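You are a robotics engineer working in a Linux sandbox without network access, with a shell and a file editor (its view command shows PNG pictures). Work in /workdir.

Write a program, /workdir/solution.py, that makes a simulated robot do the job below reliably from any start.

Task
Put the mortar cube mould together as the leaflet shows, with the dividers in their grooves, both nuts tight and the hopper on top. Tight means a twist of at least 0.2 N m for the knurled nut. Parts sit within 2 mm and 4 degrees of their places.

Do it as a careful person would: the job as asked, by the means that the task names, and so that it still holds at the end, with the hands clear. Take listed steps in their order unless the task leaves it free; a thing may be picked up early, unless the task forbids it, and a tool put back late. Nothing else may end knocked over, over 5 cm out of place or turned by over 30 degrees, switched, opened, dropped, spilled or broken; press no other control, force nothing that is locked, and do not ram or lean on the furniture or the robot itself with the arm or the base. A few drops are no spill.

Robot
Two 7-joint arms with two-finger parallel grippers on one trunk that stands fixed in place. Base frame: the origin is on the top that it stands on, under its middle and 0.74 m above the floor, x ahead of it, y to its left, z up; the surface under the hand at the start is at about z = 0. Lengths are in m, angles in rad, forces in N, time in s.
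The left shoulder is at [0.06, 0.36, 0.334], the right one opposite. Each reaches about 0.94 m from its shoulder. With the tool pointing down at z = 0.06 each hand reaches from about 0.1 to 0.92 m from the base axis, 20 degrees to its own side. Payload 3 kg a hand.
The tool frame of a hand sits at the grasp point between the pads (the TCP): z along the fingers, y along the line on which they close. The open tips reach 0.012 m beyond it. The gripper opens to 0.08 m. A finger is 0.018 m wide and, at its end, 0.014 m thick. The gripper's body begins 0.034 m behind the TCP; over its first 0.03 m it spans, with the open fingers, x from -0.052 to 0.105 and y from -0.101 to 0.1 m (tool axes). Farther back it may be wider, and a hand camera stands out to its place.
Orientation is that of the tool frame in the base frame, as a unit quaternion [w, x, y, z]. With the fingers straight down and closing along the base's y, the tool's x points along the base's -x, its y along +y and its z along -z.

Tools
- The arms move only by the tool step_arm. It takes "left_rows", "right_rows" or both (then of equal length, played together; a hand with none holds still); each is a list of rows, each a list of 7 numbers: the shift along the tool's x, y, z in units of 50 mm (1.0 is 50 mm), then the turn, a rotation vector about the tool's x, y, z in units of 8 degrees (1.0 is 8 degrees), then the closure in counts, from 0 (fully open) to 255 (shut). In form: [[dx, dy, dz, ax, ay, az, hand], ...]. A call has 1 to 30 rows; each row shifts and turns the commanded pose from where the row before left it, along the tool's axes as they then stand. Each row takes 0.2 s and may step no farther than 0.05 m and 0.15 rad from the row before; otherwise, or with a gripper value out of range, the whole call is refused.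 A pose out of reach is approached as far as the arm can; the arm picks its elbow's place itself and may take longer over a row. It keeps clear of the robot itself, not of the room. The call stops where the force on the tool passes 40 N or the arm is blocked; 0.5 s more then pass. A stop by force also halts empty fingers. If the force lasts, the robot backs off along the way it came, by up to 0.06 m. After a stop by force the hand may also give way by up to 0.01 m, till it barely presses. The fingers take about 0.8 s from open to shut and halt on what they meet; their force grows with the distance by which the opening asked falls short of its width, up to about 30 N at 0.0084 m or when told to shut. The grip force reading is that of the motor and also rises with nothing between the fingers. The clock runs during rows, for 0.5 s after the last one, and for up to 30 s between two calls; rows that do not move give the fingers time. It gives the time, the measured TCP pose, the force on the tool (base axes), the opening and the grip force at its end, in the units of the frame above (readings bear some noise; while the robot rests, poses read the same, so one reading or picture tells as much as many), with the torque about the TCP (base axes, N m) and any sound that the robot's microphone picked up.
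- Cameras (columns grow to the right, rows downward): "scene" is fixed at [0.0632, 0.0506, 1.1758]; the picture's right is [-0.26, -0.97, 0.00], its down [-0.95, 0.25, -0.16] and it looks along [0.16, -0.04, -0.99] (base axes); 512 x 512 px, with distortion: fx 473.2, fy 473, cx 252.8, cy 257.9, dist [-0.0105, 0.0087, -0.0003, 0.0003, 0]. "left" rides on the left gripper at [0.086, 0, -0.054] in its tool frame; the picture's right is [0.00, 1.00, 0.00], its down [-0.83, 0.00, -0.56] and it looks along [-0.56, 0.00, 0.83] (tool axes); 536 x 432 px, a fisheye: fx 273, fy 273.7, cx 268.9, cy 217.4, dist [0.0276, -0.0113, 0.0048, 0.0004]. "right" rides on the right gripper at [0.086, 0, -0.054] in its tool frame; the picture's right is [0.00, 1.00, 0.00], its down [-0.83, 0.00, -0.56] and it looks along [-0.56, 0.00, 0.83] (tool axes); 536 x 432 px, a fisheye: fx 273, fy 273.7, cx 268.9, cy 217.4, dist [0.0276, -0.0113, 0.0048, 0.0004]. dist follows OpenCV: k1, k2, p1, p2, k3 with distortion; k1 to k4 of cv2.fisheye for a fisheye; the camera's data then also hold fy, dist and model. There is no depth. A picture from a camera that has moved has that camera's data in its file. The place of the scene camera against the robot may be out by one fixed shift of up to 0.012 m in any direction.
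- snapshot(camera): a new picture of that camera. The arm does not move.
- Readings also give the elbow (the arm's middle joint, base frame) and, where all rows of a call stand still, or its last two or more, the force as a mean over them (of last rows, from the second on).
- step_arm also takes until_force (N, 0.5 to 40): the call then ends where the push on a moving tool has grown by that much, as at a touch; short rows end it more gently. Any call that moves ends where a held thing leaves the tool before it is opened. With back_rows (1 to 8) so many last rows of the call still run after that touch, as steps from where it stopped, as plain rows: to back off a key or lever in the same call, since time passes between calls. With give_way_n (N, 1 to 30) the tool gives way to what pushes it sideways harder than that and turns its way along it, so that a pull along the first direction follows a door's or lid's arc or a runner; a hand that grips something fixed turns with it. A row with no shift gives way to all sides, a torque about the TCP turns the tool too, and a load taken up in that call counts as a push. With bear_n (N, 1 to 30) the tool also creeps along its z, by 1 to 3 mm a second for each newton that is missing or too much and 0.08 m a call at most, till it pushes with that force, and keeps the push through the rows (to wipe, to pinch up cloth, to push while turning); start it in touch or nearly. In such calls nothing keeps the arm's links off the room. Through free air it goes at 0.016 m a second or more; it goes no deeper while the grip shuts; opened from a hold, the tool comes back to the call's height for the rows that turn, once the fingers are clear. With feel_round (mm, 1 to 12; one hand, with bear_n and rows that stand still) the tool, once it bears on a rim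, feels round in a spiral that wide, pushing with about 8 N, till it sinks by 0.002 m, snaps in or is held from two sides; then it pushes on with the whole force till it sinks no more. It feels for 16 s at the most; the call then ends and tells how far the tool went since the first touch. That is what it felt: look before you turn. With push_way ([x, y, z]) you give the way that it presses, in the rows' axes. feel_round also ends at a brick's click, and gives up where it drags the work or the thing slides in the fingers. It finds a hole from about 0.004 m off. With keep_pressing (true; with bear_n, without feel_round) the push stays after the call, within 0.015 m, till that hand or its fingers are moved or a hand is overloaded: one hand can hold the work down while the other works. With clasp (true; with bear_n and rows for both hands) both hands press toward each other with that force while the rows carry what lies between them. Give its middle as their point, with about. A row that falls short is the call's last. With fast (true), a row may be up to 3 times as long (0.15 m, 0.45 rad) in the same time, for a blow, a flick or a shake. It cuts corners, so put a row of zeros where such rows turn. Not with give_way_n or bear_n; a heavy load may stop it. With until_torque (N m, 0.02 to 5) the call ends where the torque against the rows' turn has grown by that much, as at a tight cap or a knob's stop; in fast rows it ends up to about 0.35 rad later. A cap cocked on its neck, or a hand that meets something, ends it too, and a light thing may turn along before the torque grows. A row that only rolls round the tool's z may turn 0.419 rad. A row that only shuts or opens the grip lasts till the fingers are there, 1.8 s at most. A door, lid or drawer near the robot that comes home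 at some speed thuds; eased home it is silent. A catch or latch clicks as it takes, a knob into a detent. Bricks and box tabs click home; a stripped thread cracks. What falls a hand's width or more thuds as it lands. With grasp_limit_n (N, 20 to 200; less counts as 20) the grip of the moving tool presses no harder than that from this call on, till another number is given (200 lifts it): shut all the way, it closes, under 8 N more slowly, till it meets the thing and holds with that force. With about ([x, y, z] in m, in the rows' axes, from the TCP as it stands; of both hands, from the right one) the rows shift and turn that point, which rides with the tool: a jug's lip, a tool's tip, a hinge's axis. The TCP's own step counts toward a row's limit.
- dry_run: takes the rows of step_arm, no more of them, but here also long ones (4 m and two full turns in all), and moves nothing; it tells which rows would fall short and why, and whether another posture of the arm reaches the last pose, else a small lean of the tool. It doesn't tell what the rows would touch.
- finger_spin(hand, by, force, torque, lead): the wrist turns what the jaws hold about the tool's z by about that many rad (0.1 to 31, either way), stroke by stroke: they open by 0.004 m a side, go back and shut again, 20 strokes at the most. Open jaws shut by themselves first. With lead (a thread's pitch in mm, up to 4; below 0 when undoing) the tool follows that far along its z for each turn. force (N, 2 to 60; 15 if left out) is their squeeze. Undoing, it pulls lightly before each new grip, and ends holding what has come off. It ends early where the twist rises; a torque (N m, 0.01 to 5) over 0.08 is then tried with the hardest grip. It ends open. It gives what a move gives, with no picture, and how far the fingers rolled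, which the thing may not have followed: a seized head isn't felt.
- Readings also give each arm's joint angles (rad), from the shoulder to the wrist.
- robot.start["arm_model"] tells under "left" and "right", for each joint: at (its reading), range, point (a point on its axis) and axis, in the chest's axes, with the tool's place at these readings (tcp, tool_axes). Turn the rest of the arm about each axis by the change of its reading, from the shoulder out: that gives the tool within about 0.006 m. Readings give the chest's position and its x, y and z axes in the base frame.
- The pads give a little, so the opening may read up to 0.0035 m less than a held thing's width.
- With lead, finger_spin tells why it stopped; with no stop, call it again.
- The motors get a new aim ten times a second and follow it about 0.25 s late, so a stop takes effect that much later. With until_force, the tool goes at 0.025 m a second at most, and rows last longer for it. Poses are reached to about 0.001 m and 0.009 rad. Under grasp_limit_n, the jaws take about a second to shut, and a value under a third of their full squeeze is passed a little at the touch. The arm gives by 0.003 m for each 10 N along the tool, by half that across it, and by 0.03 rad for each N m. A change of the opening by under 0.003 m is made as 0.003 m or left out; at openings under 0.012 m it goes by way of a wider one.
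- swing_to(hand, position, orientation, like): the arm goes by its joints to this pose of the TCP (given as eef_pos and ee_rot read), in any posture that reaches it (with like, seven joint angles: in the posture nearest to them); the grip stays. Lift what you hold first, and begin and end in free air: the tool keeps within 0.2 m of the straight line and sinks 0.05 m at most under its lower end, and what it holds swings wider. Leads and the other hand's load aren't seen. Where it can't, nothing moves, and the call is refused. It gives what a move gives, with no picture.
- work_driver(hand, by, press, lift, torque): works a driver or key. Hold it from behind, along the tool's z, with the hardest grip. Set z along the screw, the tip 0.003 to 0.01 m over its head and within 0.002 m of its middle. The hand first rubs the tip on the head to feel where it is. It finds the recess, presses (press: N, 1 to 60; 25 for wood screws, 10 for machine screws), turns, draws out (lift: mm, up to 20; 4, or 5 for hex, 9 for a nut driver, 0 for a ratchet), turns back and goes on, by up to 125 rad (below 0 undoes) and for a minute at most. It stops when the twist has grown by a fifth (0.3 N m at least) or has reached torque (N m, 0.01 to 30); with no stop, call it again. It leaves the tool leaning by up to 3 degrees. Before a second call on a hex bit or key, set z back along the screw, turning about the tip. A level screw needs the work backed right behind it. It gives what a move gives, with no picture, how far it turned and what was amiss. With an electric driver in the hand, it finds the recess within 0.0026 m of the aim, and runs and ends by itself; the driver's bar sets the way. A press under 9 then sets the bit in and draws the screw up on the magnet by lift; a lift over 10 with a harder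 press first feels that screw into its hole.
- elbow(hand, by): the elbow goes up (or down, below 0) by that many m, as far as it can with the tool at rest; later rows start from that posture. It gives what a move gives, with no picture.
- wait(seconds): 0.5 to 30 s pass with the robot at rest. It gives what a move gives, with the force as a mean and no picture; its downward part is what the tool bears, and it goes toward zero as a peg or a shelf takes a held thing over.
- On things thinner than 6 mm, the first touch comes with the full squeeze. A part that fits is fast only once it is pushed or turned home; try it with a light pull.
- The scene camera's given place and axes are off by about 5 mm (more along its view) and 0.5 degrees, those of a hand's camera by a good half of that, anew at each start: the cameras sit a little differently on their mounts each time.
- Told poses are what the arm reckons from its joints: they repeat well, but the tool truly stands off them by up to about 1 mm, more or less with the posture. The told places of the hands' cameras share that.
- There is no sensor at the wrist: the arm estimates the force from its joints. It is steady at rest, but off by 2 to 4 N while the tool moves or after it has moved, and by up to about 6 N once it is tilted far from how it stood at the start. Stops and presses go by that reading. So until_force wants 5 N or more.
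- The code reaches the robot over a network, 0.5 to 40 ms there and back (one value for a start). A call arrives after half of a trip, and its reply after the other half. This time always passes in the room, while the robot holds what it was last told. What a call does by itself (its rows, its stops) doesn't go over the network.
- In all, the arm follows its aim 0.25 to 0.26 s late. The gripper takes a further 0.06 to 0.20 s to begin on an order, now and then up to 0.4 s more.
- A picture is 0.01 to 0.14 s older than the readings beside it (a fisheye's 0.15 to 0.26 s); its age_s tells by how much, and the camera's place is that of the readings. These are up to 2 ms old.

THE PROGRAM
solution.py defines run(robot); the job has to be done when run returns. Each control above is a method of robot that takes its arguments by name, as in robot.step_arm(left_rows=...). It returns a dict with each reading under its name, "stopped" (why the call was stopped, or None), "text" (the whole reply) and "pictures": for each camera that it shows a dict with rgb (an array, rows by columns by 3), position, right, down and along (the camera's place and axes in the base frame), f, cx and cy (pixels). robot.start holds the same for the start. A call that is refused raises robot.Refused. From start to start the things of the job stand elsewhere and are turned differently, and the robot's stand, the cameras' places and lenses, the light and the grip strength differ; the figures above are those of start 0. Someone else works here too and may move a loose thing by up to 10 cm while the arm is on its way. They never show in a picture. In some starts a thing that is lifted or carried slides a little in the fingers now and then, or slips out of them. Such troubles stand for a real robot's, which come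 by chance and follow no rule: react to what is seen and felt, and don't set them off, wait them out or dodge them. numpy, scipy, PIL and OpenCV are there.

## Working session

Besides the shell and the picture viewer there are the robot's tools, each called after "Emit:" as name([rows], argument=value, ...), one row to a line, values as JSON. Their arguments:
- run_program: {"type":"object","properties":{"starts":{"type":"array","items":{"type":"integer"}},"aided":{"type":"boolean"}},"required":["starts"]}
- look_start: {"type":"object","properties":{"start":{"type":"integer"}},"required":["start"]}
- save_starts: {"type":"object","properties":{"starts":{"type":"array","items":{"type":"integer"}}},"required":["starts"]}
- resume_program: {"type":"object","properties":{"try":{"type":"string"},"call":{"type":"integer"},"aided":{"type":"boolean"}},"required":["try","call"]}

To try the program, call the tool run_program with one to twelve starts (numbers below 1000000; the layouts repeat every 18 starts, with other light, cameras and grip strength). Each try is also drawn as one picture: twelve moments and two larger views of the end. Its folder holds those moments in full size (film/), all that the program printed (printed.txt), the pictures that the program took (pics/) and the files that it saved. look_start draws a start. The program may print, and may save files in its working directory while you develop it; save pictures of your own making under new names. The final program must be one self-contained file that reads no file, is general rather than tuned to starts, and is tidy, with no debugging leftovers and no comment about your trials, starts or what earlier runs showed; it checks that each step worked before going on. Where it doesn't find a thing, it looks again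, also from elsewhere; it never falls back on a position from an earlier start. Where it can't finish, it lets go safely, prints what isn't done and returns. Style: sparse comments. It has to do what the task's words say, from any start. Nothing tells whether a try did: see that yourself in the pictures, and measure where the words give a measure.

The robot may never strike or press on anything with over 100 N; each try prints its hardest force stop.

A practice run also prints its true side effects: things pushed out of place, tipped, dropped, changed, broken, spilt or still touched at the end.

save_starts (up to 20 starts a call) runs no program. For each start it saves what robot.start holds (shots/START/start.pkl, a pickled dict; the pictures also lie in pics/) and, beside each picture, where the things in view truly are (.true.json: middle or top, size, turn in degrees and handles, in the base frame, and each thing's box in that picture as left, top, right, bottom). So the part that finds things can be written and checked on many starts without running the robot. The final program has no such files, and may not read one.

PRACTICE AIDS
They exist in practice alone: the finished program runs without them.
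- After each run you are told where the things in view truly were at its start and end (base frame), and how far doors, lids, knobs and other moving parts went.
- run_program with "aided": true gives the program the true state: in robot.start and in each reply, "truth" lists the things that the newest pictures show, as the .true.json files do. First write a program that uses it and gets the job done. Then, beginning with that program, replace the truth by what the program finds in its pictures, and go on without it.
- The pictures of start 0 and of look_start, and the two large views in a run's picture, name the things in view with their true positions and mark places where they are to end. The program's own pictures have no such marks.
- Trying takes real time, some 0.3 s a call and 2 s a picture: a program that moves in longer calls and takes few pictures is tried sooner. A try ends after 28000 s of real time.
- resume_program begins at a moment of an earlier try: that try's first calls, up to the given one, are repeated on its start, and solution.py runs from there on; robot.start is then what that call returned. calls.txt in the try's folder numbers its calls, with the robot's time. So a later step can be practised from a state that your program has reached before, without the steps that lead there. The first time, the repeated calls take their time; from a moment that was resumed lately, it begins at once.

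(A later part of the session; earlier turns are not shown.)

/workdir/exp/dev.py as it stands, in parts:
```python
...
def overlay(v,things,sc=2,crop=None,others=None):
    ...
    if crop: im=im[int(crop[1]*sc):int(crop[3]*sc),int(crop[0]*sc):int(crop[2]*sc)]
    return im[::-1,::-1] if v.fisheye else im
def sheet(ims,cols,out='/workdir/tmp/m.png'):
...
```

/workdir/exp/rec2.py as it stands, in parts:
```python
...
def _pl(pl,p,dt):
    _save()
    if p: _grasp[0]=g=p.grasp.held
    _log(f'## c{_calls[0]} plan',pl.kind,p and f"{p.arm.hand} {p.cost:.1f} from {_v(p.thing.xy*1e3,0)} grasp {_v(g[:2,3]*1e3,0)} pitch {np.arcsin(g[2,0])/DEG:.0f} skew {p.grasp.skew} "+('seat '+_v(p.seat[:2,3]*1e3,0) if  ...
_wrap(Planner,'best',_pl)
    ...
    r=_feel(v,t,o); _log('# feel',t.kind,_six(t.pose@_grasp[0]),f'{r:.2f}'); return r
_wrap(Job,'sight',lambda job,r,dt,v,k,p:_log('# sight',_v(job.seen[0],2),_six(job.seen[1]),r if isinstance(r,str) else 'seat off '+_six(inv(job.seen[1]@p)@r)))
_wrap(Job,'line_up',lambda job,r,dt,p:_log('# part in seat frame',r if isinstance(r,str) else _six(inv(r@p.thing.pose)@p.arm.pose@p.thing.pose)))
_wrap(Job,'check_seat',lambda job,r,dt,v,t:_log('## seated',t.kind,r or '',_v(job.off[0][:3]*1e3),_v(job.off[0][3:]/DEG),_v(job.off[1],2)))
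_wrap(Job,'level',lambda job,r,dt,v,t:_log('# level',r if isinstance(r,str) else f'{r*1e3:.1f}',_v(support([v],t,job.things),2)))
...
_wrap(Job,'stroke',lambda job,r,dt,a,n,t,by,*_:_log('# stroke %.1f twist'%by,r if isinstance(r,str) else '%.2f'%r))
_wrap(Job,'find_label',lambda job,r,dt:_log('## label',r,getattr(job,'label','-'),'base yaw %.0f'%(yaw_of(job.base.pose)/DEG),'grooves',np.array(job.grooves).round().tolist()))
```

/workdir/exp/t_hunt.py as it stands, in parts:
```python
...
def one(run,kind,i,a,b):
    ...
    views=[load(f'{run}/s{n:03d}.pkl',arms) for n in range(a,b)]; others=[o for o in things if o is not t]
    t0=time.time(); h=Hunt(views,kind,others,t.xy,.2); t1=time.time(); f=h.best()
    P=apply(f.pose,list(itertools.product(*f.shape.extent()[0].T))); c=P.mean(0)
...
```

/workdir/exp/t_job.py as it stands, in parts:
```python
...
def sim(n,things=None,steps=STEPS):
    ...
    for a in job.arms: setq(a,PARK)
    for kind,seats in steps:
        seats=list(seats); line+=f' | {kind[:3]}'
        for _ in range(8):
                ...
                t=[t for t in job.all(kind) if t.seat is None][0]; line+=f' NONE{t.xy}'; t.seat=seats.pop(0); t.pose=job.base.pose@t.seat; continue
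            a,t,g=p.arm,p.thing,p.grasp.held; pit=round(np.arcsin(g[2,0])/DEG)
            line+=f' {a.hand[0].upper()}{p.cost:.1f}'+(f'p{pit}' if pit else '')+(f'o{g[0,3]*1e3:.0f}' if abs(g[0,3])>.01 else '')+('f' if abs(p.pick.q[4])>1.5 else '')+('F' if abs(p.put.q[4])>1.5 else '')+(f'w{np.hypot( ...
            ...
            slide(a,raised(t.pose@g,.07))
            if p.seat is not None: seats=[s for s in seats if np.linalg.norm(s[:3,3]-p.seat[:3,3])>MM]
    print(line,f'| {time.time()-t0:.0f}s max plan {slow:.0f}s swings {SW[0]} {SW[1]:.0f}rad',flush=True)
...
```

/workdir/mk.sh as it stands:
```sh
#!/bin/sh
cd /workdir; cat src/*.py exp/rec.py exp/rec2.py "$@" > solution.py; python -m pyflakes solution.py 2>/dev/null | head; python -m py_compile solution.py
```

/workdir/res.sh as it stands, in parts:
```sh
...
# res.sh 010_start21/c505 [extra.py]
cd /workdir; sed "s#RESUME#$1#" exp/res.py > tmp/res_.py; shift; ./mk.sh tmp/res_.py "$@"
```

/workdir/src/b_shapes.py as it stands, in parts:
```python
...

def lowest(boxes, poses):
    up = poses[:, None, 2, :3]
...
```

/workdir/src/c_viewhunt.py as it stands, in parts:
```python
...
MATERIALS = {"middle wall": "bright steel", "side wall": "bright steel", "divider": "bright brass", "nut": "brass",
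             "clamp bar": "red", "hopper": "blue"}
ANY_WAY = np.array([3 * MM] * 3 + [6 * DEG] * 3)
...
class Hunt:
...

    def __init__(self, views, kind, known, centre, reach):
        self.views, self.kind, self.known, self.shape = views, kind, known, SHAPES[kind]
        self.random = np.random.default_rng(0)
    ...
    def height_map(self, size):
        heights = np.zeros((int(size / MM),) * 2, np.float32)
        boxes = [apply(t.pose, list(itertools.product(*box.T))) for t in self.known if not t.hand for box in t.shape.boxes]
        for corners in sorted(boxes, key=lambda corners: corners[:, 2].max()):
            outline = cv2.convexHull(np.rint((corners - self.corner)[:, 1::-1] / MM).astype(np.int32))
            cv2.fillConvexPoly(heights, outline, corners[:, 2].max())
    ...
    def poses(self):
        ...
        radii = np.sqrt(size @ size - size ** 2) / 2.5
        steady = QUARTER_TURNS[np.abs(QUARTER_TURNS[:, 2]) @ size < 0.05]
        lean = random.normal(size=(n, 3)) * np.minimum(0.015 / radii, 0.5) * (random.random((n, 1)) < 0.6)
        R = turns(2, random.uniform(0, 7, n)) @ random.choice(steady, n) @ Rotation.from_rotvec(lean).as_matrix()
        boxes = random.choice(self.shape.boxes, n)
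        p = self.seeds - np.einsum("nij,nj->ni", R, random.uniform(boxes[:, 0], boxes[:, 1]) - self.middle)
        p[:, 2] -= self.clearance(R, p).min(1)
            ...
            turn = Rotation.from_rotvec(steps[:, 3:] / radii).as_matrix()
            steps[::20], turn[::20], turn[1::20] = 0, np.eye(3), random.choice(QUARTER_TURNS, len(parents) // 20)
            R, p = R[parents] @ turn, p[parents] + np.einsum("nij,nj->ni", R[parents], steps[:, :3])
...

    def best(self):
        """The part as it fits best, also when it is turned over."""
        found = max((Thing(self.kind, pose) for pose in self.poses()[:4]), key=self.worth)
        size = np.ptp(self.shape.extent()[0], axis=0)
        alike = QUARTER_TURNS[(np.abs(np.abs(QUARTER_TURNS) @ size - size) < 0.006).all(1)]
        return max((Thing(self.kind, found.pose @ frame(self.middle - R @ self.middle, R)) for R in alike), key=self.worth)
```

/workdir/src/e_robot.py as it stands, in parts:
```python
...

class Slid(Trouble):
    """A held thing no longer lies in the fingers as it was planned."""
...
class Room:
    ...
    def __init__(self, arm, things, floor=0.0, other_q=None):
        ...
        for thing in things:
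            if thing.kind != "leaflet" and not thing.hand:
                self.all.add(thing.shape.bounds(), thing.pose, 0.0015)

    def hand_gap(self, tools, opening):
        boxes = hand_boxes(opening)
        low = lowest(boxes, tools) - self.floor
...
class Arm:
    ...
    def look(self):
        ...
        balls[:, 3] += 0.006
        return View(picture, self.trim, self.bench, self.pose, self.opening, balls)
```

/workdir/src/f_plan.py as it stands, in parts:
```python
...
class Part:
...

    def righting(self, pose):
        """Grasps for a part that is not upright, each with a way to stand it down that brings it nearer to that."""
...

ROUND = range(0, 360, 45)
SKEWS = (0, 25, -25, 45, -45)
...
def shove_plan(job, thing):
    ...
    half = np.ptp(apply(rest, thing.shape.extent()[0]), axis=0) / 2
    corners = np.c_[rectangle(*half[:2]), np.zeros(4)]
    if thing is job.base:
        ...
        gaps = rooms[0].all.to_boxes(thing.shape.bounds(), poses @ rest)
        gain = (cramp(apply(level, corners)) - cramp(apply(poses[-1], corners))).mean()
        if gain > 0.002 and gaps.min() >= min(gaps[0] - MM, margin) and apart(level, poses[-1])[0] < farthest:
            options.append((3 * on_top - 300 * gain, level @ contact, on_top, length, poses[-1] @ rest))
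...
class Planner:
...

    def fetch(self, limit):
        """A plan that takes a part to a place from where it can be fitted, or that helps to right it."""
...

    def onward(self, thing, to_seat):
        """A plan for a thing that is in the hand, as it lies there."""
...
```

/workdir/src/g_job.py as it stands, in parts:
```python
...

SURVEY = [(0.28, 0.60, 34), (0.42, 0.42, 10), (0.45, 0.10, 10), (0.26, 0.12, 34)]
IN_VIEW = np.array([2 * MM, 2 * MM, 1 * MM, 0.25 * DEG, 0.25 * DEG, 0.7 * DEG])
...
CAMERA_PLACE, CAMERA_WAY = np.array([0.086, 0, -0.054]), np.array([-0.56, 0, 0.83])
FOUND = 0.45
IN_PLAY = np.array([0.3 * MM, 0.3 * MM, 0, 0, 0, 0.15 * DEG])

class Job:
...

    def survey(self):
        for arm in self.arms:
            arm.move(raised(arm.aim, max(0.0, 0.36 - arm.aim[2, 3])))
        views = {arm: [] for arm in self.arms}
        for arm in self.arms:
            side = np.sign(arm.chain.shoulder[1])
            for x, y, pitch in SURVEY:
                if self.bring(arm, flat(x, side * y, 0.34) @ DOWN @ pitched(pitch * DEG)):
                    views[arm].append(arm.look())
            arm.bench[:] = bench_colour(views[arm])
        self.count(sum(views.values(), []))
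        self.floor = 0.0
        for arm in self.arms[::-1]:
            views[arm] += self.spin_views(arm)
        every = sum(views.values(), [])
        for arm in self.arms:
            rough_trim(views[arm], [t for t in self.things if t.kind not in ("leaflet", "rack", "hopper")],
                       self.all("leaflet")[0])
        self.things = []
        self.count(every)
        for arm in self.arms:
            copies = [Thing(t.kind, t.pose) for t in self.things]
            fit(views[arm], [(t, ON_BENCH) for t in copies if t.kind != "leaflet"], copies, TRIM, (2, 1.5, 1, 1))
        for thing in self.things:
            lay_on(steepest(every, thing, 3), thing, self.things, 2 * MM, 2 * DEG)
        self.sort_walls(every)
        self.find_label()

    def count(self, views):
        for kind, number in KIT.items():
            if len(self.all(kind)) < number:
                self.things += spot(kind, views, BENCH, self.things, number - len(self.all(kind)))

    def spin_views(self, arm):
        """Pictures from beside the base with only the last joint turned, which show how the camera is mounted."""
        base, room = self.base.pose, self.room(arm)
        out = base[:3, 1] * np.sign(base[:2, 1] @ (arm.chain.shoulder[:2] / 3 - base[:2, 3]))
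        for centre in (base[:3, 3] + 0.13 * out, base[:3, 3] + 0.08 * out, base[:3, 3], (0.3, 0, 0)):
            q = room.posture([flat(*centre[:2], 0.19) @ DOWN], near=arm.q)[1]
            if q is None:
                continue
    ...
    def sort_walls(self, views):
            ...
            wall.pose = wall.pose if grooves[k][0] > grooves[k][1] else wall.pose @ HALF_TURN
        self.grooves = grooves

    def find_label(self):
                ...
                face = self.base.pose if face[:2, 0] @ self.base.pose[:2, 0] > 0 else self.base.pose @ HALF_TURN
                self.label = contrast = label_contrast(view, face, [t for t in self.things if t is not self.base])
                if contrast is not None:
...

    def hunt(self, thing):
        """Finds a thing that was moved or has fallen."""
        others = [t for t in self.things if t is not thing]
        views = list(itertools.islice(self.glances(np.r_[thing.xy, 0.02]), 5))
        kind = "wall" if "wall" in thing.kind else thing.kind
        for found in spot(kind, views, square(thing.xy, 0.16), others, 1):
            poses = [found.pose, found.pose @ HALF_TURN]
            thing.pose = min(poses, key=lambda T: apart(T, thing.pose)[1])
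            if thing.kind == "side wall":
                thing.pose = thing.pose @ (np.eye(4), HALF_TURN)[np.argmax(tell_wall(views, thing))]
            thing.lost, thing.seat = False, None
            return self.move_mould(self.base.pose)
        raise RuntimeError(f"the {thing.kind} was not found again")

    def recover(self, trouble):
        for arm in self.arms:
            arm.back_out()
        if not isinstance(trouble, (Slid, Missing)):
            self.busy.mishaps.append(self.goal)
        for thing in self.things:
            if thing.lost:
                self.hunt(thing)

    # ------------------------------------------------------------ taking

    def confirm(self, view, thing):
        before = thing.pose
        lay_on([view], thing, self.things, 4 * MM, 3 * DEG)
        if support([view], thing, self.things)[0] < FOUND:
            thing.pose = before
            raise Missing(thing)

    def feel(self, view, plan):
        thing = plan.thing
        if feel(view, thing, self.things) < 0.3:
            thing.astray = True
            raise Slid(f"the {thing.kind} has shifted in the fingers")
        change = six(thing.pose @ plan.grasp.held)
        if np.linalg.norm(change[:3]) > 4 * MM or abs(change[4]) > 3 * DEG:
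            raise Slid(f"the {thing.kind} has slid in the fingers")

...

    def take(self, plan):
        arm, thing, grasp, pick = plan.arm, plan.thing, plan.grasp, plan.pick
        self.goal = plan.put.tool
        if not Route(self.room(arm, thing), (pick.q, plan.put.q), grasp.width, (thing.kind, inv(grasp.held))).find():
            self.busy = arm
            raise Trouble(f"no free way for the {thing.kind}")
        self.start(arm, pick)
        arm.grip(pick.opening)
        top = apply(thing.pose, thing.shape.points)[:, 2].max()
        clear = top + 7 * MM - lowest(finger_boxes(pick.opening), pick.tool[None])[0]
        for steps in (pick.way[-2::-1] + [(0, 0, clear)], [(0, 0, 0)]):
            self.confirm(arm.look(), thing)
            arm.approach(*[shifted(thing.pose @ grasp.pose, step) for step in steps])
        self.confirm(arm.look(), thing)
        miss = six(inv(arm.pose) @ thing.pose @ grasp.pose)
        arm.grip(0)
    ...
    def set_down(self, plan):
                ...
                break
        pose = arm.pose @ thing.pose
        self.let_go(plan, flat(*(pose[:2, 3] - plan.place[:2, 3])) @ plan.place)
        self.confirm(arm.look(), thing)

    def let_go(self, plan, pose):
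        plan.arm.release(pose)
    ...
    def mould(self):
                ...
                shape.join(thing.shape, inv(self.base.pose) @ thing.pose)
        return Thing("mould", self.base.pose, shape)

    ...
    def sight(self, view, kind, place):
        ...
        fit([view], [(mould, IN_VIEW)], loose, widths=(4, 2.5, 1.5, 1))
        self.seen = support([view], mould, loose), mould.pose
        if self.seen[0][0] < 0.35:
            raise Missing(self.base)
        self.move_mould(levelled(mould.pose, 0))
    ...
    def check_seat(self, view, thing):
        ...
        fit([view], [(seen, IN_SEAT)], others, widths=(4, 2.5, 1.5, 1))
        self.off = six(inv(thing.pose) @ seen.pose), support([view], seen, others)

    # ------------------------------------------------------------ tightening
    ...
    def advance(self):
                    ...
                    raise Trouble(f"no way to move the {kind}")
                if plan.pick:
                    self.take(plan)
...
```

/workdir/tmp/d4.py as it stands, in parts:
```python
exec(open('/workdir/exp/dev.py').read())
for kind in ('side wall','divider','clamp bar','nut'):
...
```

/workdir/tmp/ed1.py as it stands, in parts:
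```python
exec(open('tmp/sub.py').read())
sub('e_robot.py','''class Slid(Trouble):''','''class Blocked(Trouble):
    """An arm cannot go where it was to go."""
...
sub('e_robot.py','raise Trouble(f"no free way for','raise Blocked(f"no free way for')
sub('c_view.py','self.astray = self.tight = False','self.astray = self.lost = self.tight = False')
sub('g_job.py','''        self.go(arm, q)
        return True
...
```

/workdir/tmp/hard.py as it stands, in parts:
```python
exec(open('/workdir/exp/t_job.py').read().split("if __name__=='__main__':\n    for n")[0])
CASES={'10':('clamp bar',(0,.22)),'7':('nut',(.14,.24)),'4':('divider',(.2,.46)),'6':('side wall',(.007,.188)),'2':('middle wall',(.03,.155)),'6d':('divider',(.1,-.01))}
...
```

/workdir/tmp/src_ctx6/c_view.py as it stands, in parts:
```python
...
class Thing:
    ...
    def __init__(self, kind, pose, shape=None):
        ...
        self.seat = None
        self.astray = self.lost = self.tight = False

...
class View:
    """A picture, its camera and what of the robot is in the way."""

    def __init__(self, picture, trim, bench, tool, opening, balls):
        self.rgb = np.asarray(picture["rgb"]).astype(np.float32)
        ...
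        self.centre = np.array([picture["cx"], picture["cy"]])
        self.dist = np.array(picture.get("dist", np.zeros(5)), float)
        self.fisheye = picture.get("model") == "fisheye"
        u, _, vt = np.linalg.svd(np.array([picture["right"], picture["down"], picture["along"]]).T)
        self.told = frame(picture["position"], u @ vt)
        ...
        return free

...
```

```bash
cd /workdir && export OMP_NUM_THREADS=1; python - <<'E'
exec(open('tmp/sub.py').read())
def between_(f,a,b,new):
    s=open('src/'+f).read(); i=s.index(a); j=s.index(b,i) if b else len(s); open('src/'+f,'w').write(s[:i]+new+s[j:])
sub('b_shapes.py','''def lowest(boxes, poses):''','''def righted(kind, pose):
    """The same place of a part, with its top upward if it is alike both ways up."""
    if kind in REVERSIBLE and pose[2, 2] < 0:
        pose = pose @ frame((0, 0, SHAPES[kind].extent()[0, 1, 2])) @ pitched(np.pi)
    if kind == "nut":
        pose = pose @ flat(0, 0, 0, np.arctan2(pose[2, 1], pose[2, 0]) if tilt_of(pose) > 0.1 else -yaw_of(pose))
    return pose


def settled(kind, pose):
    """The pose with the lowest face made level and the middle kept."""
    middle, up = SHAPES[kind].extent()[0].mean(0), pose[:3, :3] @ resting(kind, pose)[2, :3]
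    R = rot(unit(np.cross(up, (0, 0, 1))) * np.arccos(min(up[2], 1))) @ pose[:3, :3]
    return frame(apply(pose, middle) - R @ middle, R)


def grounded(kind, pose):
    return raised(pose, -lowest(SHAPES[kind].extent(), pose[None])[0])


def lowest(boxes, poses):''')
between_('f_plan.py','    def righting(self, pose):','ROUND = range','''    def turns_left(self, pose):
        upright = pose[2, 2] > 0.7 or pose[2, 2] < -0.7 and self.kind in REVERSIBLE
        return 0 if upright else 1 if abs(pose[2, 0]) > 0.7 else 2

    def righting(self, pose):
        """Grasps for a part that is not upright, each with a cost and a way to stand it down.

        It gets a quarter turn about the closing line, onto its foot or else onto its end; failing that it is only carried."""
        rest = resting(self.kind, pose)
        size = np.ptp(apply(rest, SHAPES[self.kind].extent()[0]), axis=0) / MM
        quarter = 72 if self.kind == "nut" else 90
        options = []
        for yaw, pitch, turn in itertools.product((0, 90, 180, 270), (0, 15, -15, 26, -26, 38, -38, 45, -45),
                                                  (0, quarter, -quarter)):
            length, width = size[[1, 0]] if yaw % 180 else size[:2]
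            goal = frame(R=rot(flat(0, 0, 0, yaw * DEG)[:3, 1] * turn * DEG)) @ rest
            goal = grounded(self.kind, shifted(goal, -apply(goal, SHAPES[self.kind].extent()[0].mean(0))))
            if width > 56 or abs(pitch + turn) > 64 or turn and self.turns_left(goal) >= self.turns_left(rest):
                continue
            for offset in {0, *(side * max(length / 2 - inset, 0) for side in (1, -1) for inset in (1.5, 5, 14, 24))}:
                x, y = (0, offset) if yaw % 180 else (offset, 0)
                for tips in {max(1.5, size[2] - depth) for depth in (20, 30)}:
                    grasp = Grasp(0, width, rest, x, y, tips, yaw, pitch)
                    shaky = (offset / 80) ** 2 + 3 / (length / 2 - abs(offset)) + (tips - max(1.5, size[2] - 30)) / 8
                    if lowest(hand_boxes(grasp.jaws[0]), np.array([rest, goal]) @ grasp.pose).min() > MM:
                        slant = (pitch ** 2 + (pitch + turn) ** 2) / 50 ** 2
                        options.append((shaky + slant + 7 * self.turns_left(goal) + 3 * (not turn), grasp, goal))
        return sorted(options, key=lambda option: option[0])


''')
between_('f_plan.py','    def fetch(self, limit):','    def onward','''    def picks(self, thing, pose, limit=np.inf):
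        """The best ways to take up a part that lies at the pose: (cost, arm, thing, grasp, goal, reach)."""
        picks = []
        options = ([(grasp.cost / 2, grasp, np.eye(4)) for grasp in self.part.fetches] if tilt_of(pose) < 0.8
                   else self.part.righting(pose))
        for (cost, grasp, goal), arm in itertools.product(options, self.job.arms):
            if cost > limit:
                break
            pick = Reach(self.rooms[arm, thing], self.kind, pose).pick(grasp, limit - cost)
            if cost + pick.cost < limit:
                picks.append((cost + pick.cost, arm, thing, grasp, goal, pick))
                limit = min(limit, cost + pick.cost + 1.5)
        return picks

    def fetch(self, limit):
        """A plan that takes a part to a place from where it can be fitted, or that helps to right it."""
        picks = [pick for thing in self.loose for pick in self.picks(thing, thing.pose, limit - 3)]
        for cost, arm, thing, grasp, goal, pick in sorted(picks, key=lambda p: p[0])[:5]:
            left = self.part.turns_left(goal)
            for tries, (place, put) in enumerate(itertools.islice(self.places(arm, thing, grasp, goal, pick.tool), 12)):
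                enough = 3 + tries ** 2 / 6
                if (self.picks(thing, place, min(7 * left - 6 + enough, 7 * left + 2)) if left else
                        self.direct([thing], righted(self.kind, settled(self.kind, place)), min(limit - cost, enough))):
                    return Plan(cost, arm, thing, grasp, pick, put, place=place)
        return None

''')
sub('e_robot.py','''            if thing.kind != "leaflet" and not thing.hand:
                self.all.add(thing.shape.bounds(), thing.pose, 0.0015)
''','''            if thing.kind != "leaflet" and not thing.hand:
                self.all.add(thing.shape.bounds(), thing.pose, 0.0015)
                if apply(thing.pose, thing.shape.points)[:, 2].max() > 0.1:
                    self.tall.add(thing.shape.extent(), thing.pose, 0.01)
''')
# ---- finder for things that stay upright
sub('c_viewhunt.py','''"clamp bar": "red", "hopper": "blue"}''','''"clamp bar": "red", "hopper": "blue", "base": "steel", "rack": "wood"}
FLAT_KINDS = ("base", "rack")''')
sub('c_viewhunt.py','''    def __init__(self, views, kind, known, centre, reach):
        self.views, self.kind, self.known, self.shape = views, kind, known, SHAPES[kind]''','''    def __init__(self, views, thing, known, centre, reach=0.2):
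        self.views, self.kind, self.known, self.shape = views, thing.kind, known, thing.shape''')
sub('c_viewhunt.py','''        steady = QUARTER_TURNS[np.abs(QUARTER_TURNS[:, 2]) @ size < 0.05]
        lean = random.normal(size=(n, 3)) * np.minimum(0.015 / radii, 0.5) * (random.random((n, 1)) < 0.6)
''','''        steady = QUARTER_TURNS[np.abs(QUARTER_TURNS[:, 2]) @ size < 0.05]
        if self.kind in FLAT_KINDS:
            steady, radii[:2] = np.eye(3)[None], np.inf
        lean = random.normal(size=(n, 3)) * np.minimum(0.015 / radii, 0.5) * (random.random((n, 1)) < 0.6)
''')
sub('c_viewhunt.py','random.choice(QUARTER_TURNS, len(parents) // 20)','random.choice(steady, len(parents) // 20)')
between_('c_viewhunt.py','    def best(self):',None,'''    def best(self):
        """The pose that fits best, also when the part is turned over, and how well the views bear it out."""
        found = max((Thing(self.kind, pose, self.shape) for pose in self.poses()[:4]), key=self.worth)
        size = np.ptp(self.shape.extent()[0], axis=0)
        alike = [frame(self.middle - R @ self.middle, R) for R in QUARTER_TURNS
                 if np.abs(np.abs(R) @ size - size).max() < 0.006 and (R[2, 2] > 0.9 or self.kind not in FLAT_KINDS)]
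        found = max((Thing(self.kind, found.pose @ turn, self.shape) for turn in alike), key=self.worth)
        share, length = support(self.views, found, self.known)
        sunk = -np.median(self.clearance(found.pose[None, :3, :3], apply(found.pose, [self.middle])))
        pose = settled(self.kind, found.pose)
        if apart(pose, found.pose)[1] * np.median(size) > 1.8 * MM or apart(pose, found.pose)[1] * size.max() > 4 * MM:
            pose = found.pose
        elif apart(pose, grounded(self.kind, pose))[0] < 2.5 * MM:
            pose = grounded(self.kind, pose)
        return righted(self.kind, pose), share * (length > 150 and sunk < 0)
''')
# ---- the job
between_('g_job.py','    def survey(self):','    def spin_views','''    def survey(self):
        for arm in self.arms:
            arm.move(raised(arm.aim, max(0.0, 0.36 - arm.aim[2, 3])))
        self.things, views = [], {arm: [] for arm in self.arms}
        for stations in STATIONS:
            if not (self.all("base") and self.all("leaflet")) or len(self.wanting()) > 2:
                self.count(self.overview(stations, views))
        if not (self.all("base") and self.all("leaflet")):
            raise Trouble("the base and the leaflet were not both found")
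        self.floor = 0.0
        for arm in self.arms[::-1]:
            views[arm] += self.spin_views(arm)
        for arm in self.arms:
            rough_trim(views[arm], [t for t in self.things if t.kind not in ("leaflet", "rack", "hopper")],
                       self.all("leaflet")[0])
        self.things = []
        self.count(sum(views.values(), []))
        for stations in STATIONS[::-1]:
            if self.wanting():
                self.count(self.overview(stations, views))
        if self.wanting():
            raise Trouble("not found: " + ", ".join(self.wanting()))
        every = sum(views.values(), [])
        for arm in self.arms:
            copies = [Thing(t.kind, t.pose) for t in self.things]
            fit(views[arm], [(t, ON_BENCH) for t in copies if t.kind != "leaflet"], copies, TRIM, (2, 1.5, 1, 1))
        for thing in self.things:
            lay_on(steepest(every, thing, 3), thing, self.things, 2 * MM, 2 * DEG)
        self.sort_walls(every)

    def overview(self, stations, views):
        """Adds pictures from high over the bench to each arm's views, and returns the new ones."""
        fresh = []
        for arm in self.arms:
            side = np.sign(arm.chain.shoulder[1])
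            for x, y, pitch in stations:
                if self.bring(arm, flat(x, side * y, 0.34) @ DOWN @ pitched(pitch * DEG)):
                    fresh.append(arm.look())
                    views[arm].append(fresh[-1])
            if not views[arm]:
                raise Trouble(f"the {arm.hand} arm cannot look over the bench")
            arm.bench[:] = bench_colour(views[arm][:len(stations)])
        return fresh

    def wanting(self):
        return [kind for kind, number in KIT.items() if len(self.all(kind)) < number]

    def count(self, views):
        for kind in self.wanting():
            self.things += spot(kind, views, BENCH, self.things, KIT[kind] - len(self.all(kind)))

''')
sub('g_job.py','''SURVEY = [(0.28, 0.60, 34), (0.42, 0.42, 10), (0.45, 0.10, 10), (0.26, 0.12, 34)]''','''STATIONS = [[(0.28, 0.60, 34), (0.42, 0.42, 10), (0.45, 0.10, 10), (0.26, 0.12, 34)],
            [(0.22, 0.64, 20), (0.40, 0.58, 20), (0.38, 0.27, 25), (0.36, 0.02, 25), (0.22, 0.10, 20)]]''')
sub('g_job.py','''        self.grooves = grooves
''','''
    def make_room(self):
        """Slides the base a little if it stands so near the robot that the hands could not work on it."""
        if cramp(apply(self.base.pose, [(x * MM, 0, 0) for x in (STUD_X, -STUD_X)])).max() > 0.04 and not self.base.shoved:
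            plan = shove_plan(self, self.base)
            if plan:
                self.shove(plan)
''')
sub('c_view.py','self.astray = self.lost = self.tight = False','self.astray = self.lost = self.tight = self.shoved = False\n        self.need = 0.42')
sub('g_job.py','self.label = contrast =','contrast =')
between_('g_job.py','    def hunt(self, thing):','    def feel(self','''    def hunt(self, thing):
        """Finds a thing that was moved or has fallen: round its last place, then ever farther off."""
        spots = [np.array((x, y)) for x in (0.16, 0.44) for y in np.arange(-0.56, 0.6, 0.28)]
        for centre in [thing.xy.copy()] + sorted(spots, key=lambda xy: np.linalg.norm(xy - thing.xy)):
            views = list(itertools.islice(self.glances(np.r_[centre, 0.02]), 5))
            if len(views) < 2:
                continue
            for other in self.things:
                if other.kind != "leaflet" and not other.hand and other.seat is None:
                    share, length = support(views, other, self.things)
                    other.lost |= share < 0.3 and length > 300 and np.linalg.norm(other.xy - centre) < 0.15
            for other in self.things:
                if other.lost:
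                    self.find_again(views, other, centre)
            if not thing.lost:
                return
        raise Lost(f"the {thing.kind} was not found again")

    def find_again(self, views, thing, centre):
        riders = [t for t in self.things if t.seat is not None and thing is self.base]
        known = [t for t in self.things if not t.lost and t not in riders]
        pose, share = Hunt(views, self.mould() if riders else thing, known, centre).best()
        if share < 0.5:
            return
        if thing.kind in FLAT_KINDS:
            pose = levelled(min((pose, pose @ HALF_TURN), key=lambda T: apart(T, thing.pose)[1]), 0)
        if apart(pose, thing.pose)[0] < 2.5 * MM:
            thing.need *= 0.7
        thing.pose, thing.lost = pose, False
        if thing is self.base:
            self.move_mould(pose)
        elif thing.kind in PARTS:
            thing.seat = self.seat_of(thing)
            thing.astray = thing.seat is None

    def seat_of(self, thing):
        """The seat in which a part is found to sit, if any; a nut may stand proud of it."""
        there = inv(self.base.pose) @ thing.pose
        for place, twin in itertools.product([s for kind, seats in STEPS for s in seats if kind == thing.kind],
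                                             PARTS[thing.kind].twins):
            distance, angle = apart(there, place @ twin)
            proud = there[2, 3] - place[2, 3]
            if thing.kind != "nut" and distance < 2.2 * MM and angle < 7 * DEG:
                return place @ twin
            if thing.kind == "nut" and apart(there, raised(place, proud))[0] < 2.5 * MM and abs(proud) < 0.008:
                return raised(place, max(proud, 0))
        return None

    def recover(self, trouble):
        for arm in self.arms:
            arm.back_out()
        if not isinstance(trouble, (Slid, Missing)):
            self.busy.mishaps.append(self.goal)
        for thing in self.things:
            if thing.lost:
                self.hunt(thing)

    # ------------------------------------------------------------ taking

    def confirm(self, view, thing):
        """Makes sure that a thing still lies where it did, as far as the view shows it, and refines its place."""
        trials = [Thing(thing.kind, thing.pose) for _ in range(2)]
        others = [t for t in self.things if t is not thing]
        if support([view], thing, others)[1] < 60:
            return
        fit([view], [(trials[0], ON_BENCH * (1, 1, 1, 1, 1, thing.kind != "nut"))], others)
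        lay_on([view], trials[1], others, 4 * MM, 3 * DEG)
        poses = [trial.pose for trial in trials]
        for trial in trials:
            fit([view], [(trial, IN_VIEW / 2)], others, widths=(1.5,))
        shares = [support([view], trial, others)[0] for trial in trials]
        if max(shares) < thing.need:
            raise Missing(thing)
        thing.pose = poses[np.argmax(shares)]

''')
between_('g_job.py','    def take(self, plan):','        miss = six(','''    def take(self, plan):
        arm, thing, grasp, pick = plan.arm, plan.thing, plan.grasp, plan.pick
        self.busy, self.goal = arm, max(pick, plan.put, key=lambda reach: reach.cost).tool
        if not Route(self.room(arm, thing), (pick.q, plan.put.q), grasp.width, (thing.kind, inv(grasp.held))).find():
            raise Trouble(f"no free way for the {thing.kind}")
        self.start(arm, pick)
        arm.grip(pick.opening)
        for steps in (pick.way[-2::-1], [(0, 0, 0)]):
            self.confirm(arm.look(), thing)
            arm.approach(*[shifted(thing.pose @ grasp.pose, step) for step in steps])
        self.confirm(arm.look(), thing)
''')
between_('g_job.py','        pose = arm.pose @ thing.pose\n        self.let_go','    def let_go','''        place = shifted(plan.place, (arm.pose @ thing.pose - plan.place)[:3, 3])
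        self.let_go(plan, righted(thing.kind, grounded(thing.kind, settled(thing.kind, place))))
        thing.astray = True
        self.confirm(arm.look(), thing)

    def shove(self, plan):
        arm, thing, reach = plan.arm, plan.thing, plan.pick
        self.start(arm, reach)
        self.confirm(arm.look(), thing)
        arm.grip(0)
        arm.approach(*arm.way_out[-2::-1])
        touched = arm.move(reach.tool, step=0.003, until_force=7)
        thing.shoved = True
        arm.move(shifted(raised(arm.aim, -2 * MM * bool(touched)), reach.shift), step=0.004)
        arm.move(shifted(arm.aim, 3 * MM * ((0, 0, 2) - unit(reach.shift))), step=0.004)
        arm.back_out()
        arm.grip(OPEN / 2)
        thing.pose, thing.lost = plan.place, True
        self.hunt(thing)

''')
sub('g_job.py','''        return Thing("mould", self.base.pose, shape)''','''        return Thing("base", self.base.pose, shape)''')
sub('g_job.py','''        self.seen = support([view], mould, loose), mould.pose
        if self.seen[0][0] < 0.35:
''','''        if support([view], mould, loose)[0] < 0.8 * self.base.need:
''')
sub('g_job.py','''        self.off = six(inv(thing.pose) @ seen.pose), support([view], seen, others)
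''','''        distance, angle = apart(thing.pose, seen.pose)
        if distance > 2 * MM or angle > 3 * DEG or support([view], seen, others)[0] < thing.need:
            raise Missing(thing, "does not seem to sit right")
''')
sub('g_job.py','FOUND = 0.45\n','')
between_('g_job.py','                if plan.pick:',None,'''                if plan.pick and plan.put:
                    self.take(plan)
                (self.shove if plan.put is None else self.set_down if plan.seat is None else self.put_in)(plan)
                return True
        return False

    def assemble(self):
        while self.advance():
            pass

    def persist(self, work, tries=8):
        """Takes up the work again after each setback, as long as that gets the mould any farther."""
        trouble, setbacks = None, []
        while True:
            try:
                if trouble:
                    self.recover(trouble)
                return work()
            except Trouble as error:
                trouble = error
                setbacks.append(sum(t.seat is not None for t in self.things))
                if isinstance(trouble, Lost) or setbacks.count(setbacks[-1]) >= tries:
                    raise

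    def withdraw(self):
        """Puts down what is held and takes both hands clear."""
        for arm in self.arms:
            arm.back_out()
            if arm.held:
                plan = Planner(self, arm.held.kind, []).onward(arm.held, False)
                if plan:
                    self.set_down(plan)
                else:
                    arm.way_out = [arm.aim]
                    arm.move(raised(arm.aim, -arm.aim[2, 3]), until_force=8)
                    arm.release(arm.pose @ arm.held.pose)
                    arm.grip(arm.opening + 0.012)
                    arm.back_out()
        for arm in self.arms:
            self.park(arm)

    def undone(self):
        left = [f"{len(self.vacant(seats))} x {kind} to fit" for kind, seats in STEPS if self.vacant(seats)]
        loose = 2 - sum(nut.tight for nut in self.all("nut"))
        return ", ".join(left + [f"{loose} x nut to tighten"] * (loose > 0))


def run(robot):
    job = Job(robot)
    try:
        job.persist(job.survey, 2)
        for work in (job.make_room, job.find_label, job.assemble):
            job.persist(work)
        print("The mould is put together.")
    except Trouble as trouble:
        print(f"Stopped: {trouble}. Not done: {job.undone()}.")
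    finally:
        job.things = [t for t in job.things if not t.lost or t.kind in FLAT_KINDS]
        try:
            job.persist(job.withdraw, 3)
        except Trouble as trouble:
            print(f"The hands could not be taken all the way back: {trouble}.")
''')
sub('e_robot.py','''class Slid(Trouble):''','''class Lost(Trouble):
    """A thing was looked for everywhere in vain."""


class Slid(Trouble):''')
sub('c_viewfind.py','        DEBUG.append((kind, score, share, thing))\n','')
sub('c_viewfind.py','DEBUG = []\n','\n')
# ---- recorders
s=open('exp/rec2.py').read()
s=s.replace("""    if p: _grasp[0]=g=p.grasp.held
""","""    if p and not p.grasp: return _log(f'## c{_calls[0]} plan shove',pl.kind,p.arm.hand,_six(p.pick.tool),_v(p.pick.shift*1e3),_six(p.place),f'cpu {dt:.0f}')
    if p: _grasp[0]=g=p.grasp.held
""")
s=s.replace("_wrap(Job,'sight',lambda job,r,dt,v,k,p:_log('# sight',_v(job.seen[0],2),_six(job.seen[1]),r if isinstance(r,str) else 'seat off '+_six(inv(job.seen[1]@p)@r)))",
"""_sup=support; _last=[None]
def support(v,t,o=()):
    r=_sup(v,t,o); _last[0]=r,t.pose; return r
_wrap(Job,'sight',lambda job,r,dt,v,k,p:_log('# sight',_v(_last[0][0],2),_six(_last[0][1]),r if isinstance(r,str) else 'seat off '+_six(inv(_last[0][1]@p)@r)))""")
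s=s.replace("_v(job.off[0][:3]*1e3),_v(job.off[0][3:]/DEG),_v(job.off[1],2)","_six(inv(t.pose)@_last[0][1]),_v(_last[0][0],2)")
i=s.index("_wrap(Job,'find_label'")
s=s[:i]+'''_lc=label_contrast
def label_contrast(*a):
    r=_lc(*a); _log('# label contrast',r); return r
_wrap(Job,'find_label',lambda job,r,dt:_log('## label',r,'base yaw %.0f'%(yaw_of(job.base.pose)/DEG)))
_wrap(Hunt,'best',lambda h,r,dt:_log('## hunt',h.kind,f's{_count[0]-len(h.views)}+{len(h.views)}',_six(r[0]),'up',_v(r[0][2,:3],2),'%.2f'%r[1],f'cpu {dt:.0f}'))
_wrap(Job,'shove',lambda job,r,dt,p:_log('## shoved',r,p.thing.kind,_six(p.place),_six(p.thing.pose)))
'''
open('exp/rec2.py','w').write(s)
open('exp/res.py','w').write('''
def _rest(job): job.persist(job.assemble); job.persist(job.withdraw)
def run(robot):
    job=Job(robot); _restore(job,'/workdir/runs/RESUME.pkl'); _guard(_rest,job)
''')
sub('exp/t_hunt.py',"h=Hunt(views,kind,others,t.xy,.2); t1=time.time(); f=h.best()","h=Hunt(views,t,others,t.xy,.2); t1=time.time(); f=Thing(kind,h.best()[0])")
E
./mk.sh; cat > tmp/d5.py <<'E'
import sys; __name__='x'
exec(open('/workdir/exp/t_hunt.py').read())
def test(run,a,b,kinds):
    run='/workdir/runs/'+run; arms=fake_arms(int(run.split('start')[1])); things=world(run,a,arms); views=[load(f'{run}/s{n:03d}.pkl',arms) for n in range(a,b)]
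    t=[t for t in things if t.seat is None and t.pose[2,3]>.008][0]; others=[o for o in things if o is not t]; c=t.xy.copy()
    t.pose,s=Hunt(views,t,others,c).best(); print(run[-2:],t.kind,six(t.pose),t.pose[2,:3],s)
    for k in kinds:
        if k in FLAT_KINDS:
            job=Job(Fake(0)); job.things=things; u=min(job.all(k),key=lambda u:np.linalg.norm(u.xy-c))
            p,s=Hunt(views,job.mould() if k=='base' else u,[o for o in things if o is not u and (o.seat is None or k!='base')],c).best(); print('   ',k,apart(p,u.pose),s,np.linalg.norm(u.xy-c))
        else:
            p,s=Hunt(views,Thing(k,np.eye(4)),things,c).best(); print('    absent',k,six(p),'%.2f'%s,flush=True)
for x in eval(sys.argv[1]): test(*x,['base','rack','divider','nut','side wall','clamp bar'])
E
(timeout 500 python tmp/d5.py "[('016_start43',44,49)]" > tmp/h1.txt 2>&1 &); timeout 500 python tmp/d5.py "[('016_start46',21,26),('016_start53',101,106)]"; cat tmp/h1.txt
```

```text
46 middle wall [ 0.41 -0.    0.02  0.    0.    1.52] [-0.  0.  1.] 0.899793468725525
    base (np.float64(0.0010362814269451728), np.float64(3.139308861726128)) 0.7736333192905352 0.008662479832928007
    rack (np.float64(0.0002496309223121372), np.float64(3.1407698763400322)) 0.9290989548712005 0.24510572448997855
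    absent divider [ 0.6  -0.1   0.04 -1.03  1.52  1.65] 0.78
    absent nut [ 0.58 -0.07  0.02 -1.44 -0.06 -2.7 ] 0.51
    absent side wall [ 0.65 -0.04  0.06  0.89 -0.78 -1.31] 0.28
    absent clamp bar [ 0.58 -0.05  0.01  1.25 -1.14 -1.14] 0.33
53 divider [ 0.41 -0.36  0.01  0.   -0.    0.21] [0. 0. 1.] 0.9193877674304588
    base (np.float64(0.0005612391601828552), np.float64(0.00202744834904193)) 0.8872213824715435 0.199739070246455
    rack (np.float64(0.0006984974952084781), np.float64(0.00471356543847414)) 0.9875628425277048 0.058031022259598615
    absent divider [ 0.42 -0.35  0.02 -0.   -0.    0.2 ] 0.42
    absent nut [ 0.44 -0.16  0.01  0.    0.    0.  ] 0.00
    absent side wall [ 0.61 -0.17  0.    0.59 -0.42 -1.21] 0.32
    absent clamp bar [ 0.63 -0.21  0.02 -1.53 -1.97  0.92] 0.41
43 side wall [ 0.23 -0.26  0.01  1.27 -1.12 -1.12] [0. 1. 0.] 0.8567118368515557
    base (np.float64(0.000761051844576068), np.float64(0.0011904097483696066)) 0.7917945270808142 0.25399173826400606
    rack (np.float64(0.00031647767305889395), np.float64(0.0023104287243257532)) 0.9339431997829822 0.18091160052890481
    absent divider [ 0.39 -0.37  0.02 -1.29  1.08 -1.08] 0.00
    absent nut [ 0.4  -0.36  0.03  0.92 -0.77  1.56] 0.22
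    absent side wall [-0.04 -0.28  0.01 -0.2   2.01 -2.27] 0.44
    absent clamp bar [ 0.4  -0.02  0.03 -2.32  2.08 -0.13] 0.00
```

```bash
cd /workdir && export OMP_NUM_THREADS=1; python - <<'E'
exec(open('tmp/sub.py').read())
sub('c_viewhunt.py','''        boxes = [apply(t.pose, list(itertools.product(*box.T))) for t in self.known if not t.hand for box in t.shape.boxes]
''','''        boxes = [apply(t.pose, list(itertools.product(*box.T))) for t in self.known if not t.hand
                 for box in (t.shape.extent() if t.kind == "leaflet" else t.shape.boxes)]
''')
sub('c_view.py','return self.tool @ thing.pose if thing.hand else thing.pose','return self.tools[thing.hand] @ thing.pose if thing.hand else thing.pose')
sub('c_view.py','def __init__(self, picture, trim, bench, tool, opening, balls):','def __init__(self, picture, arm, balls):')
sub('c_view.py','self.trim, self.bench, self.tool, self.opening = trim, bench, tool, opening','self.trim, self.bench, self.tool, self.opening = arm.trim, arm.bench, arm.pose, arm.opening\n        self.tools = {arm: arm.pose, arm.other: arm.other.pose}')
sub('c_view.py','if self.tool is not None and ok.any():','if ok.any():')
sub('c_view.py','if len(keep) and len(other.shape.boxes) and (view.tool is not None or not other.hand):','if len(keep):')
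sub('e_robot.py','View(picture, self.trim, self.bench, self.pose, self.opening, balls)','View(picture, self, balls)')
s=open('src/c_view.py').read()
a=s.index('        if self.fisheye:\n            v, u'); b=s.index('    def shows(')
s=s[:a]+'''        v, u = np.mgrid[:h, :w]
        free[np.hypot(u - w / 2, v - h / 2) > 0.535 * w] = 0
        sight = apply(inv(self.pose), balls[:, :3])
        for uv, z, d, r in zip(self.project(balls[:, :3]), sight[:, 2], np.linalg.norm(sight, axis=1), balls[:, 3]):
            if z > 0.15 * d and d > r:
                cv2.circle(free, (int(uv[0]), int(uv[1])), int(1.12 * self.focal[0] * np.arcsin(r / d)), 0, -1)
        return free

    def project(self, P):
        C, k = apply(inv(self.pose), P), self.dist
        r = np.hypot(C[..., 0], C[..., 1]) + 1e-12
        a = np.minimum(np.arctan2(r, C[..., 2]), 1.6)
        b = a * a
        xy = C[..., :2] * (a * (1 + b * (k[0] + b * (k[1] + b * (k[2] + b * k[3])))) / r)[..., None]
        return xy * self.focal + self.centre

'''+s[b:]
s=s.replace('''        self.fisheye = picture.get("model") == "fisheye"\n''','').replace('"""A picture, its camera','"""A hand camera\'s picture, its fisheye lens').replace('np.zeros(5)','np.zeros(4)')
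open('src/c_view.py','w').write(s)
sub('exp/dev.py','return im[::-1,::-1] if v.fisheye else im','return im[::-1,::-1]')
sub('exp/t_job.py',"""    for kind,seats in steps:
""","""    if cramp(apply(job.base.pose,[(.098,0,0),(-.098,0,0)])).max()>.04: job.base.pose=shove_plan(job,job.base).place; line+=' baseshove'
    for kind,seats in steps:
""")
sub('exp/t_job.py',"""            a,t,g=p.arm,""","""            if p.put is None:
                line+=' SHOVE'
                try: job.go(p.arm,p.pick.q)
                except Trouble: line+='NOWAY'
                p.thing.pose=p.place; continue
            a,t,g=p.arm,""")
sub('exp/t_job.py',"""            if p.seat is not None: seats=""","""            if p.seat is None: t.pose=righted(kind,grounded(kind,settled(kind,t.pose))); t.astray=True
            if p.seat is not None: seats=""")
E
./mk.sh; cat > tmp/d6.py <<'E'
import sys; __name__='x'
exec(open('/workdir/exp/t_job.py').read().split("if __name__=='__main__':\n    for n")[0])
for n in map(int,sys.argv[1:]):
  for step,R in ((1,(1,0,0)),(2,(1,0,0)),(2,(0,1,0)),(4,(1,0,0)),(4,(2,0,0)),(5,(0,1,0))):
    kind=STEPS[step][0]; ts=scene(n); rng=np.random.default_rng(n+step); t=[t for t in ts if t.kind==kind][0]
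    ts=[u for u in ts if u is t or u.kind!=kind and 'wall' not in u.kind]
    job=Job(Fake(n)); job.things=ts; job.floor=0; room=job.room(job.arms[0],t)
    while True:
        t.pose=righted(kind,flat(rng.uniform(.2,.5),rng.uniform(-.35,.35),0,rng.uniform(0,7))@resting(kind,frame(R=rot(np.array(R)*np.pi/2))))
        if room.all.to_boxes(t.shape.extent(),t.pose[None])[0]>0: break
    print(R,t.xy,end=' '); sim(n,ts,[(kind,STEPS[step][1][:1])])
E
(timeout 560 python tmp/d6.py 9 11 > tmp/j1.txt 2>&1 &); timeout 560 python exp/t_job.py 6 4 10; sleep 20; cat tmp/j1.txt
```

```text
6: | mid R2.0p-10o46 | sid L0.1 L5.1o24fw20 | div L1.6p-10 R1.8p-10 R2.2p-20 L2.3p-10w6 | div R3.6p-20w6 L4.1p32 L2.6p-26o12w6> R1.7p-20 L2.3p-26o12w6> R1.8p20 | cla L0.9 R1.1 | nut L0.0 L1.1p20 | hop L0.1 | 89s max plan 12s swings 74 73rad
4: baseshove | mid R2.3p20w6 | sid L0.5p10 L1.4p20 | div R1.0 R1.0 R1.1 R1.2 | div L2.7p20 L4.1p32 L4.5p32 L4.8p42 | cla L1.1 L4.3p32o25 | nut L0.1 L0.5p20> L2.9p32 | hop R0.1 | 118s max plan 19s swings 48 45rad
10: | mid L0.3 | sid L0.0 R0.3 | div L1.0 L1.0 L1.0 L0.0 | div R1.0 R0.0 R1.0 R0.0 | cla L1.4p10 SHOVE R2.2p-26o58> R0.9 | nut R0.0 R0.9p20 | hop L0.1 | 117s max plan 25s swings 49 40rad
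(1, 0, 0) [0.23 0.02] 9: | sid L12.2o-85F> L1.8p-45o94F> L0.0 | 8s max plan 6s swings 7 10rad
(1, 0, 0) [ 0.26 -0.01] 9: | div R3.9p64f> L0.0 | 2s max plan 2s swings 8 8rad
(0, 1, 0) [0.25 0.02] 9: | div R3.0p-64> L0.0 | 2s max plan 1s swings 9 7rad
(1, 0, 0) [0.46 0.26] 9: | cla L9.0F> R3.7p45o53> L0.0 | 4s max plan 3s swings 11 13rad
(2, 0, 0) [0.46 0.25] 9: | cla L9.0p26F> L3.7p45o53F> L0.3 | 4s max plan 3s swings 9 13rad
(0, 1, 0) [0.44 0.15] 9: | nut R1.7p-64> L0.0 | 2s max plan 2s swings 8 7rad
(1, 0, 0) [ 0.23 -0.11] 11: | sid L9.0F> R1.8p-45o94> L0.2 | 6s max plan 4s swings 12 13rad
(1, 0, 0) [ 0.24 -0.03] 11: | div L2.8p64F> L0.0 | 1s max plan 1s swings 4 7rad
(0, 1, 0) [ 0.21 -0.03] 11: | div L2.7p64> L0.0 | 3s max plan 2s swings 9 6rad
(1, 0, 0) [0.4  0.21] 11: | cla L9.0F> L3.7p45o-53> L0.0 | 4s max plan 2s swings 15 11rad
(2, 0, 0) [0.41 0.22] 11: | cla L9.0p26F> L3.6p45o-53F> L0.1 | 5s max plan 2s swings 13 13rad
(0, 1, 0) [0.45 0.25] 11: | nut NONE[0.45 0.25] | 0s max plan 0s swings 0 0rad
```

```bash
cd /workdir && export OMP_NUM_THREADS=1; python - <<'E'
exec(open('tmp/sub.py').read())
sub('f_plan.py','''cramp(apply(poses[-1], corners))).mean()
''','''cramp(apply(poses[-1], corners))).mean() + (gaps[-1] - gaps[0]) / 6
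''')
E
./mk.sh; cp -r src tmp/src_021
```

```text
(no output)
```

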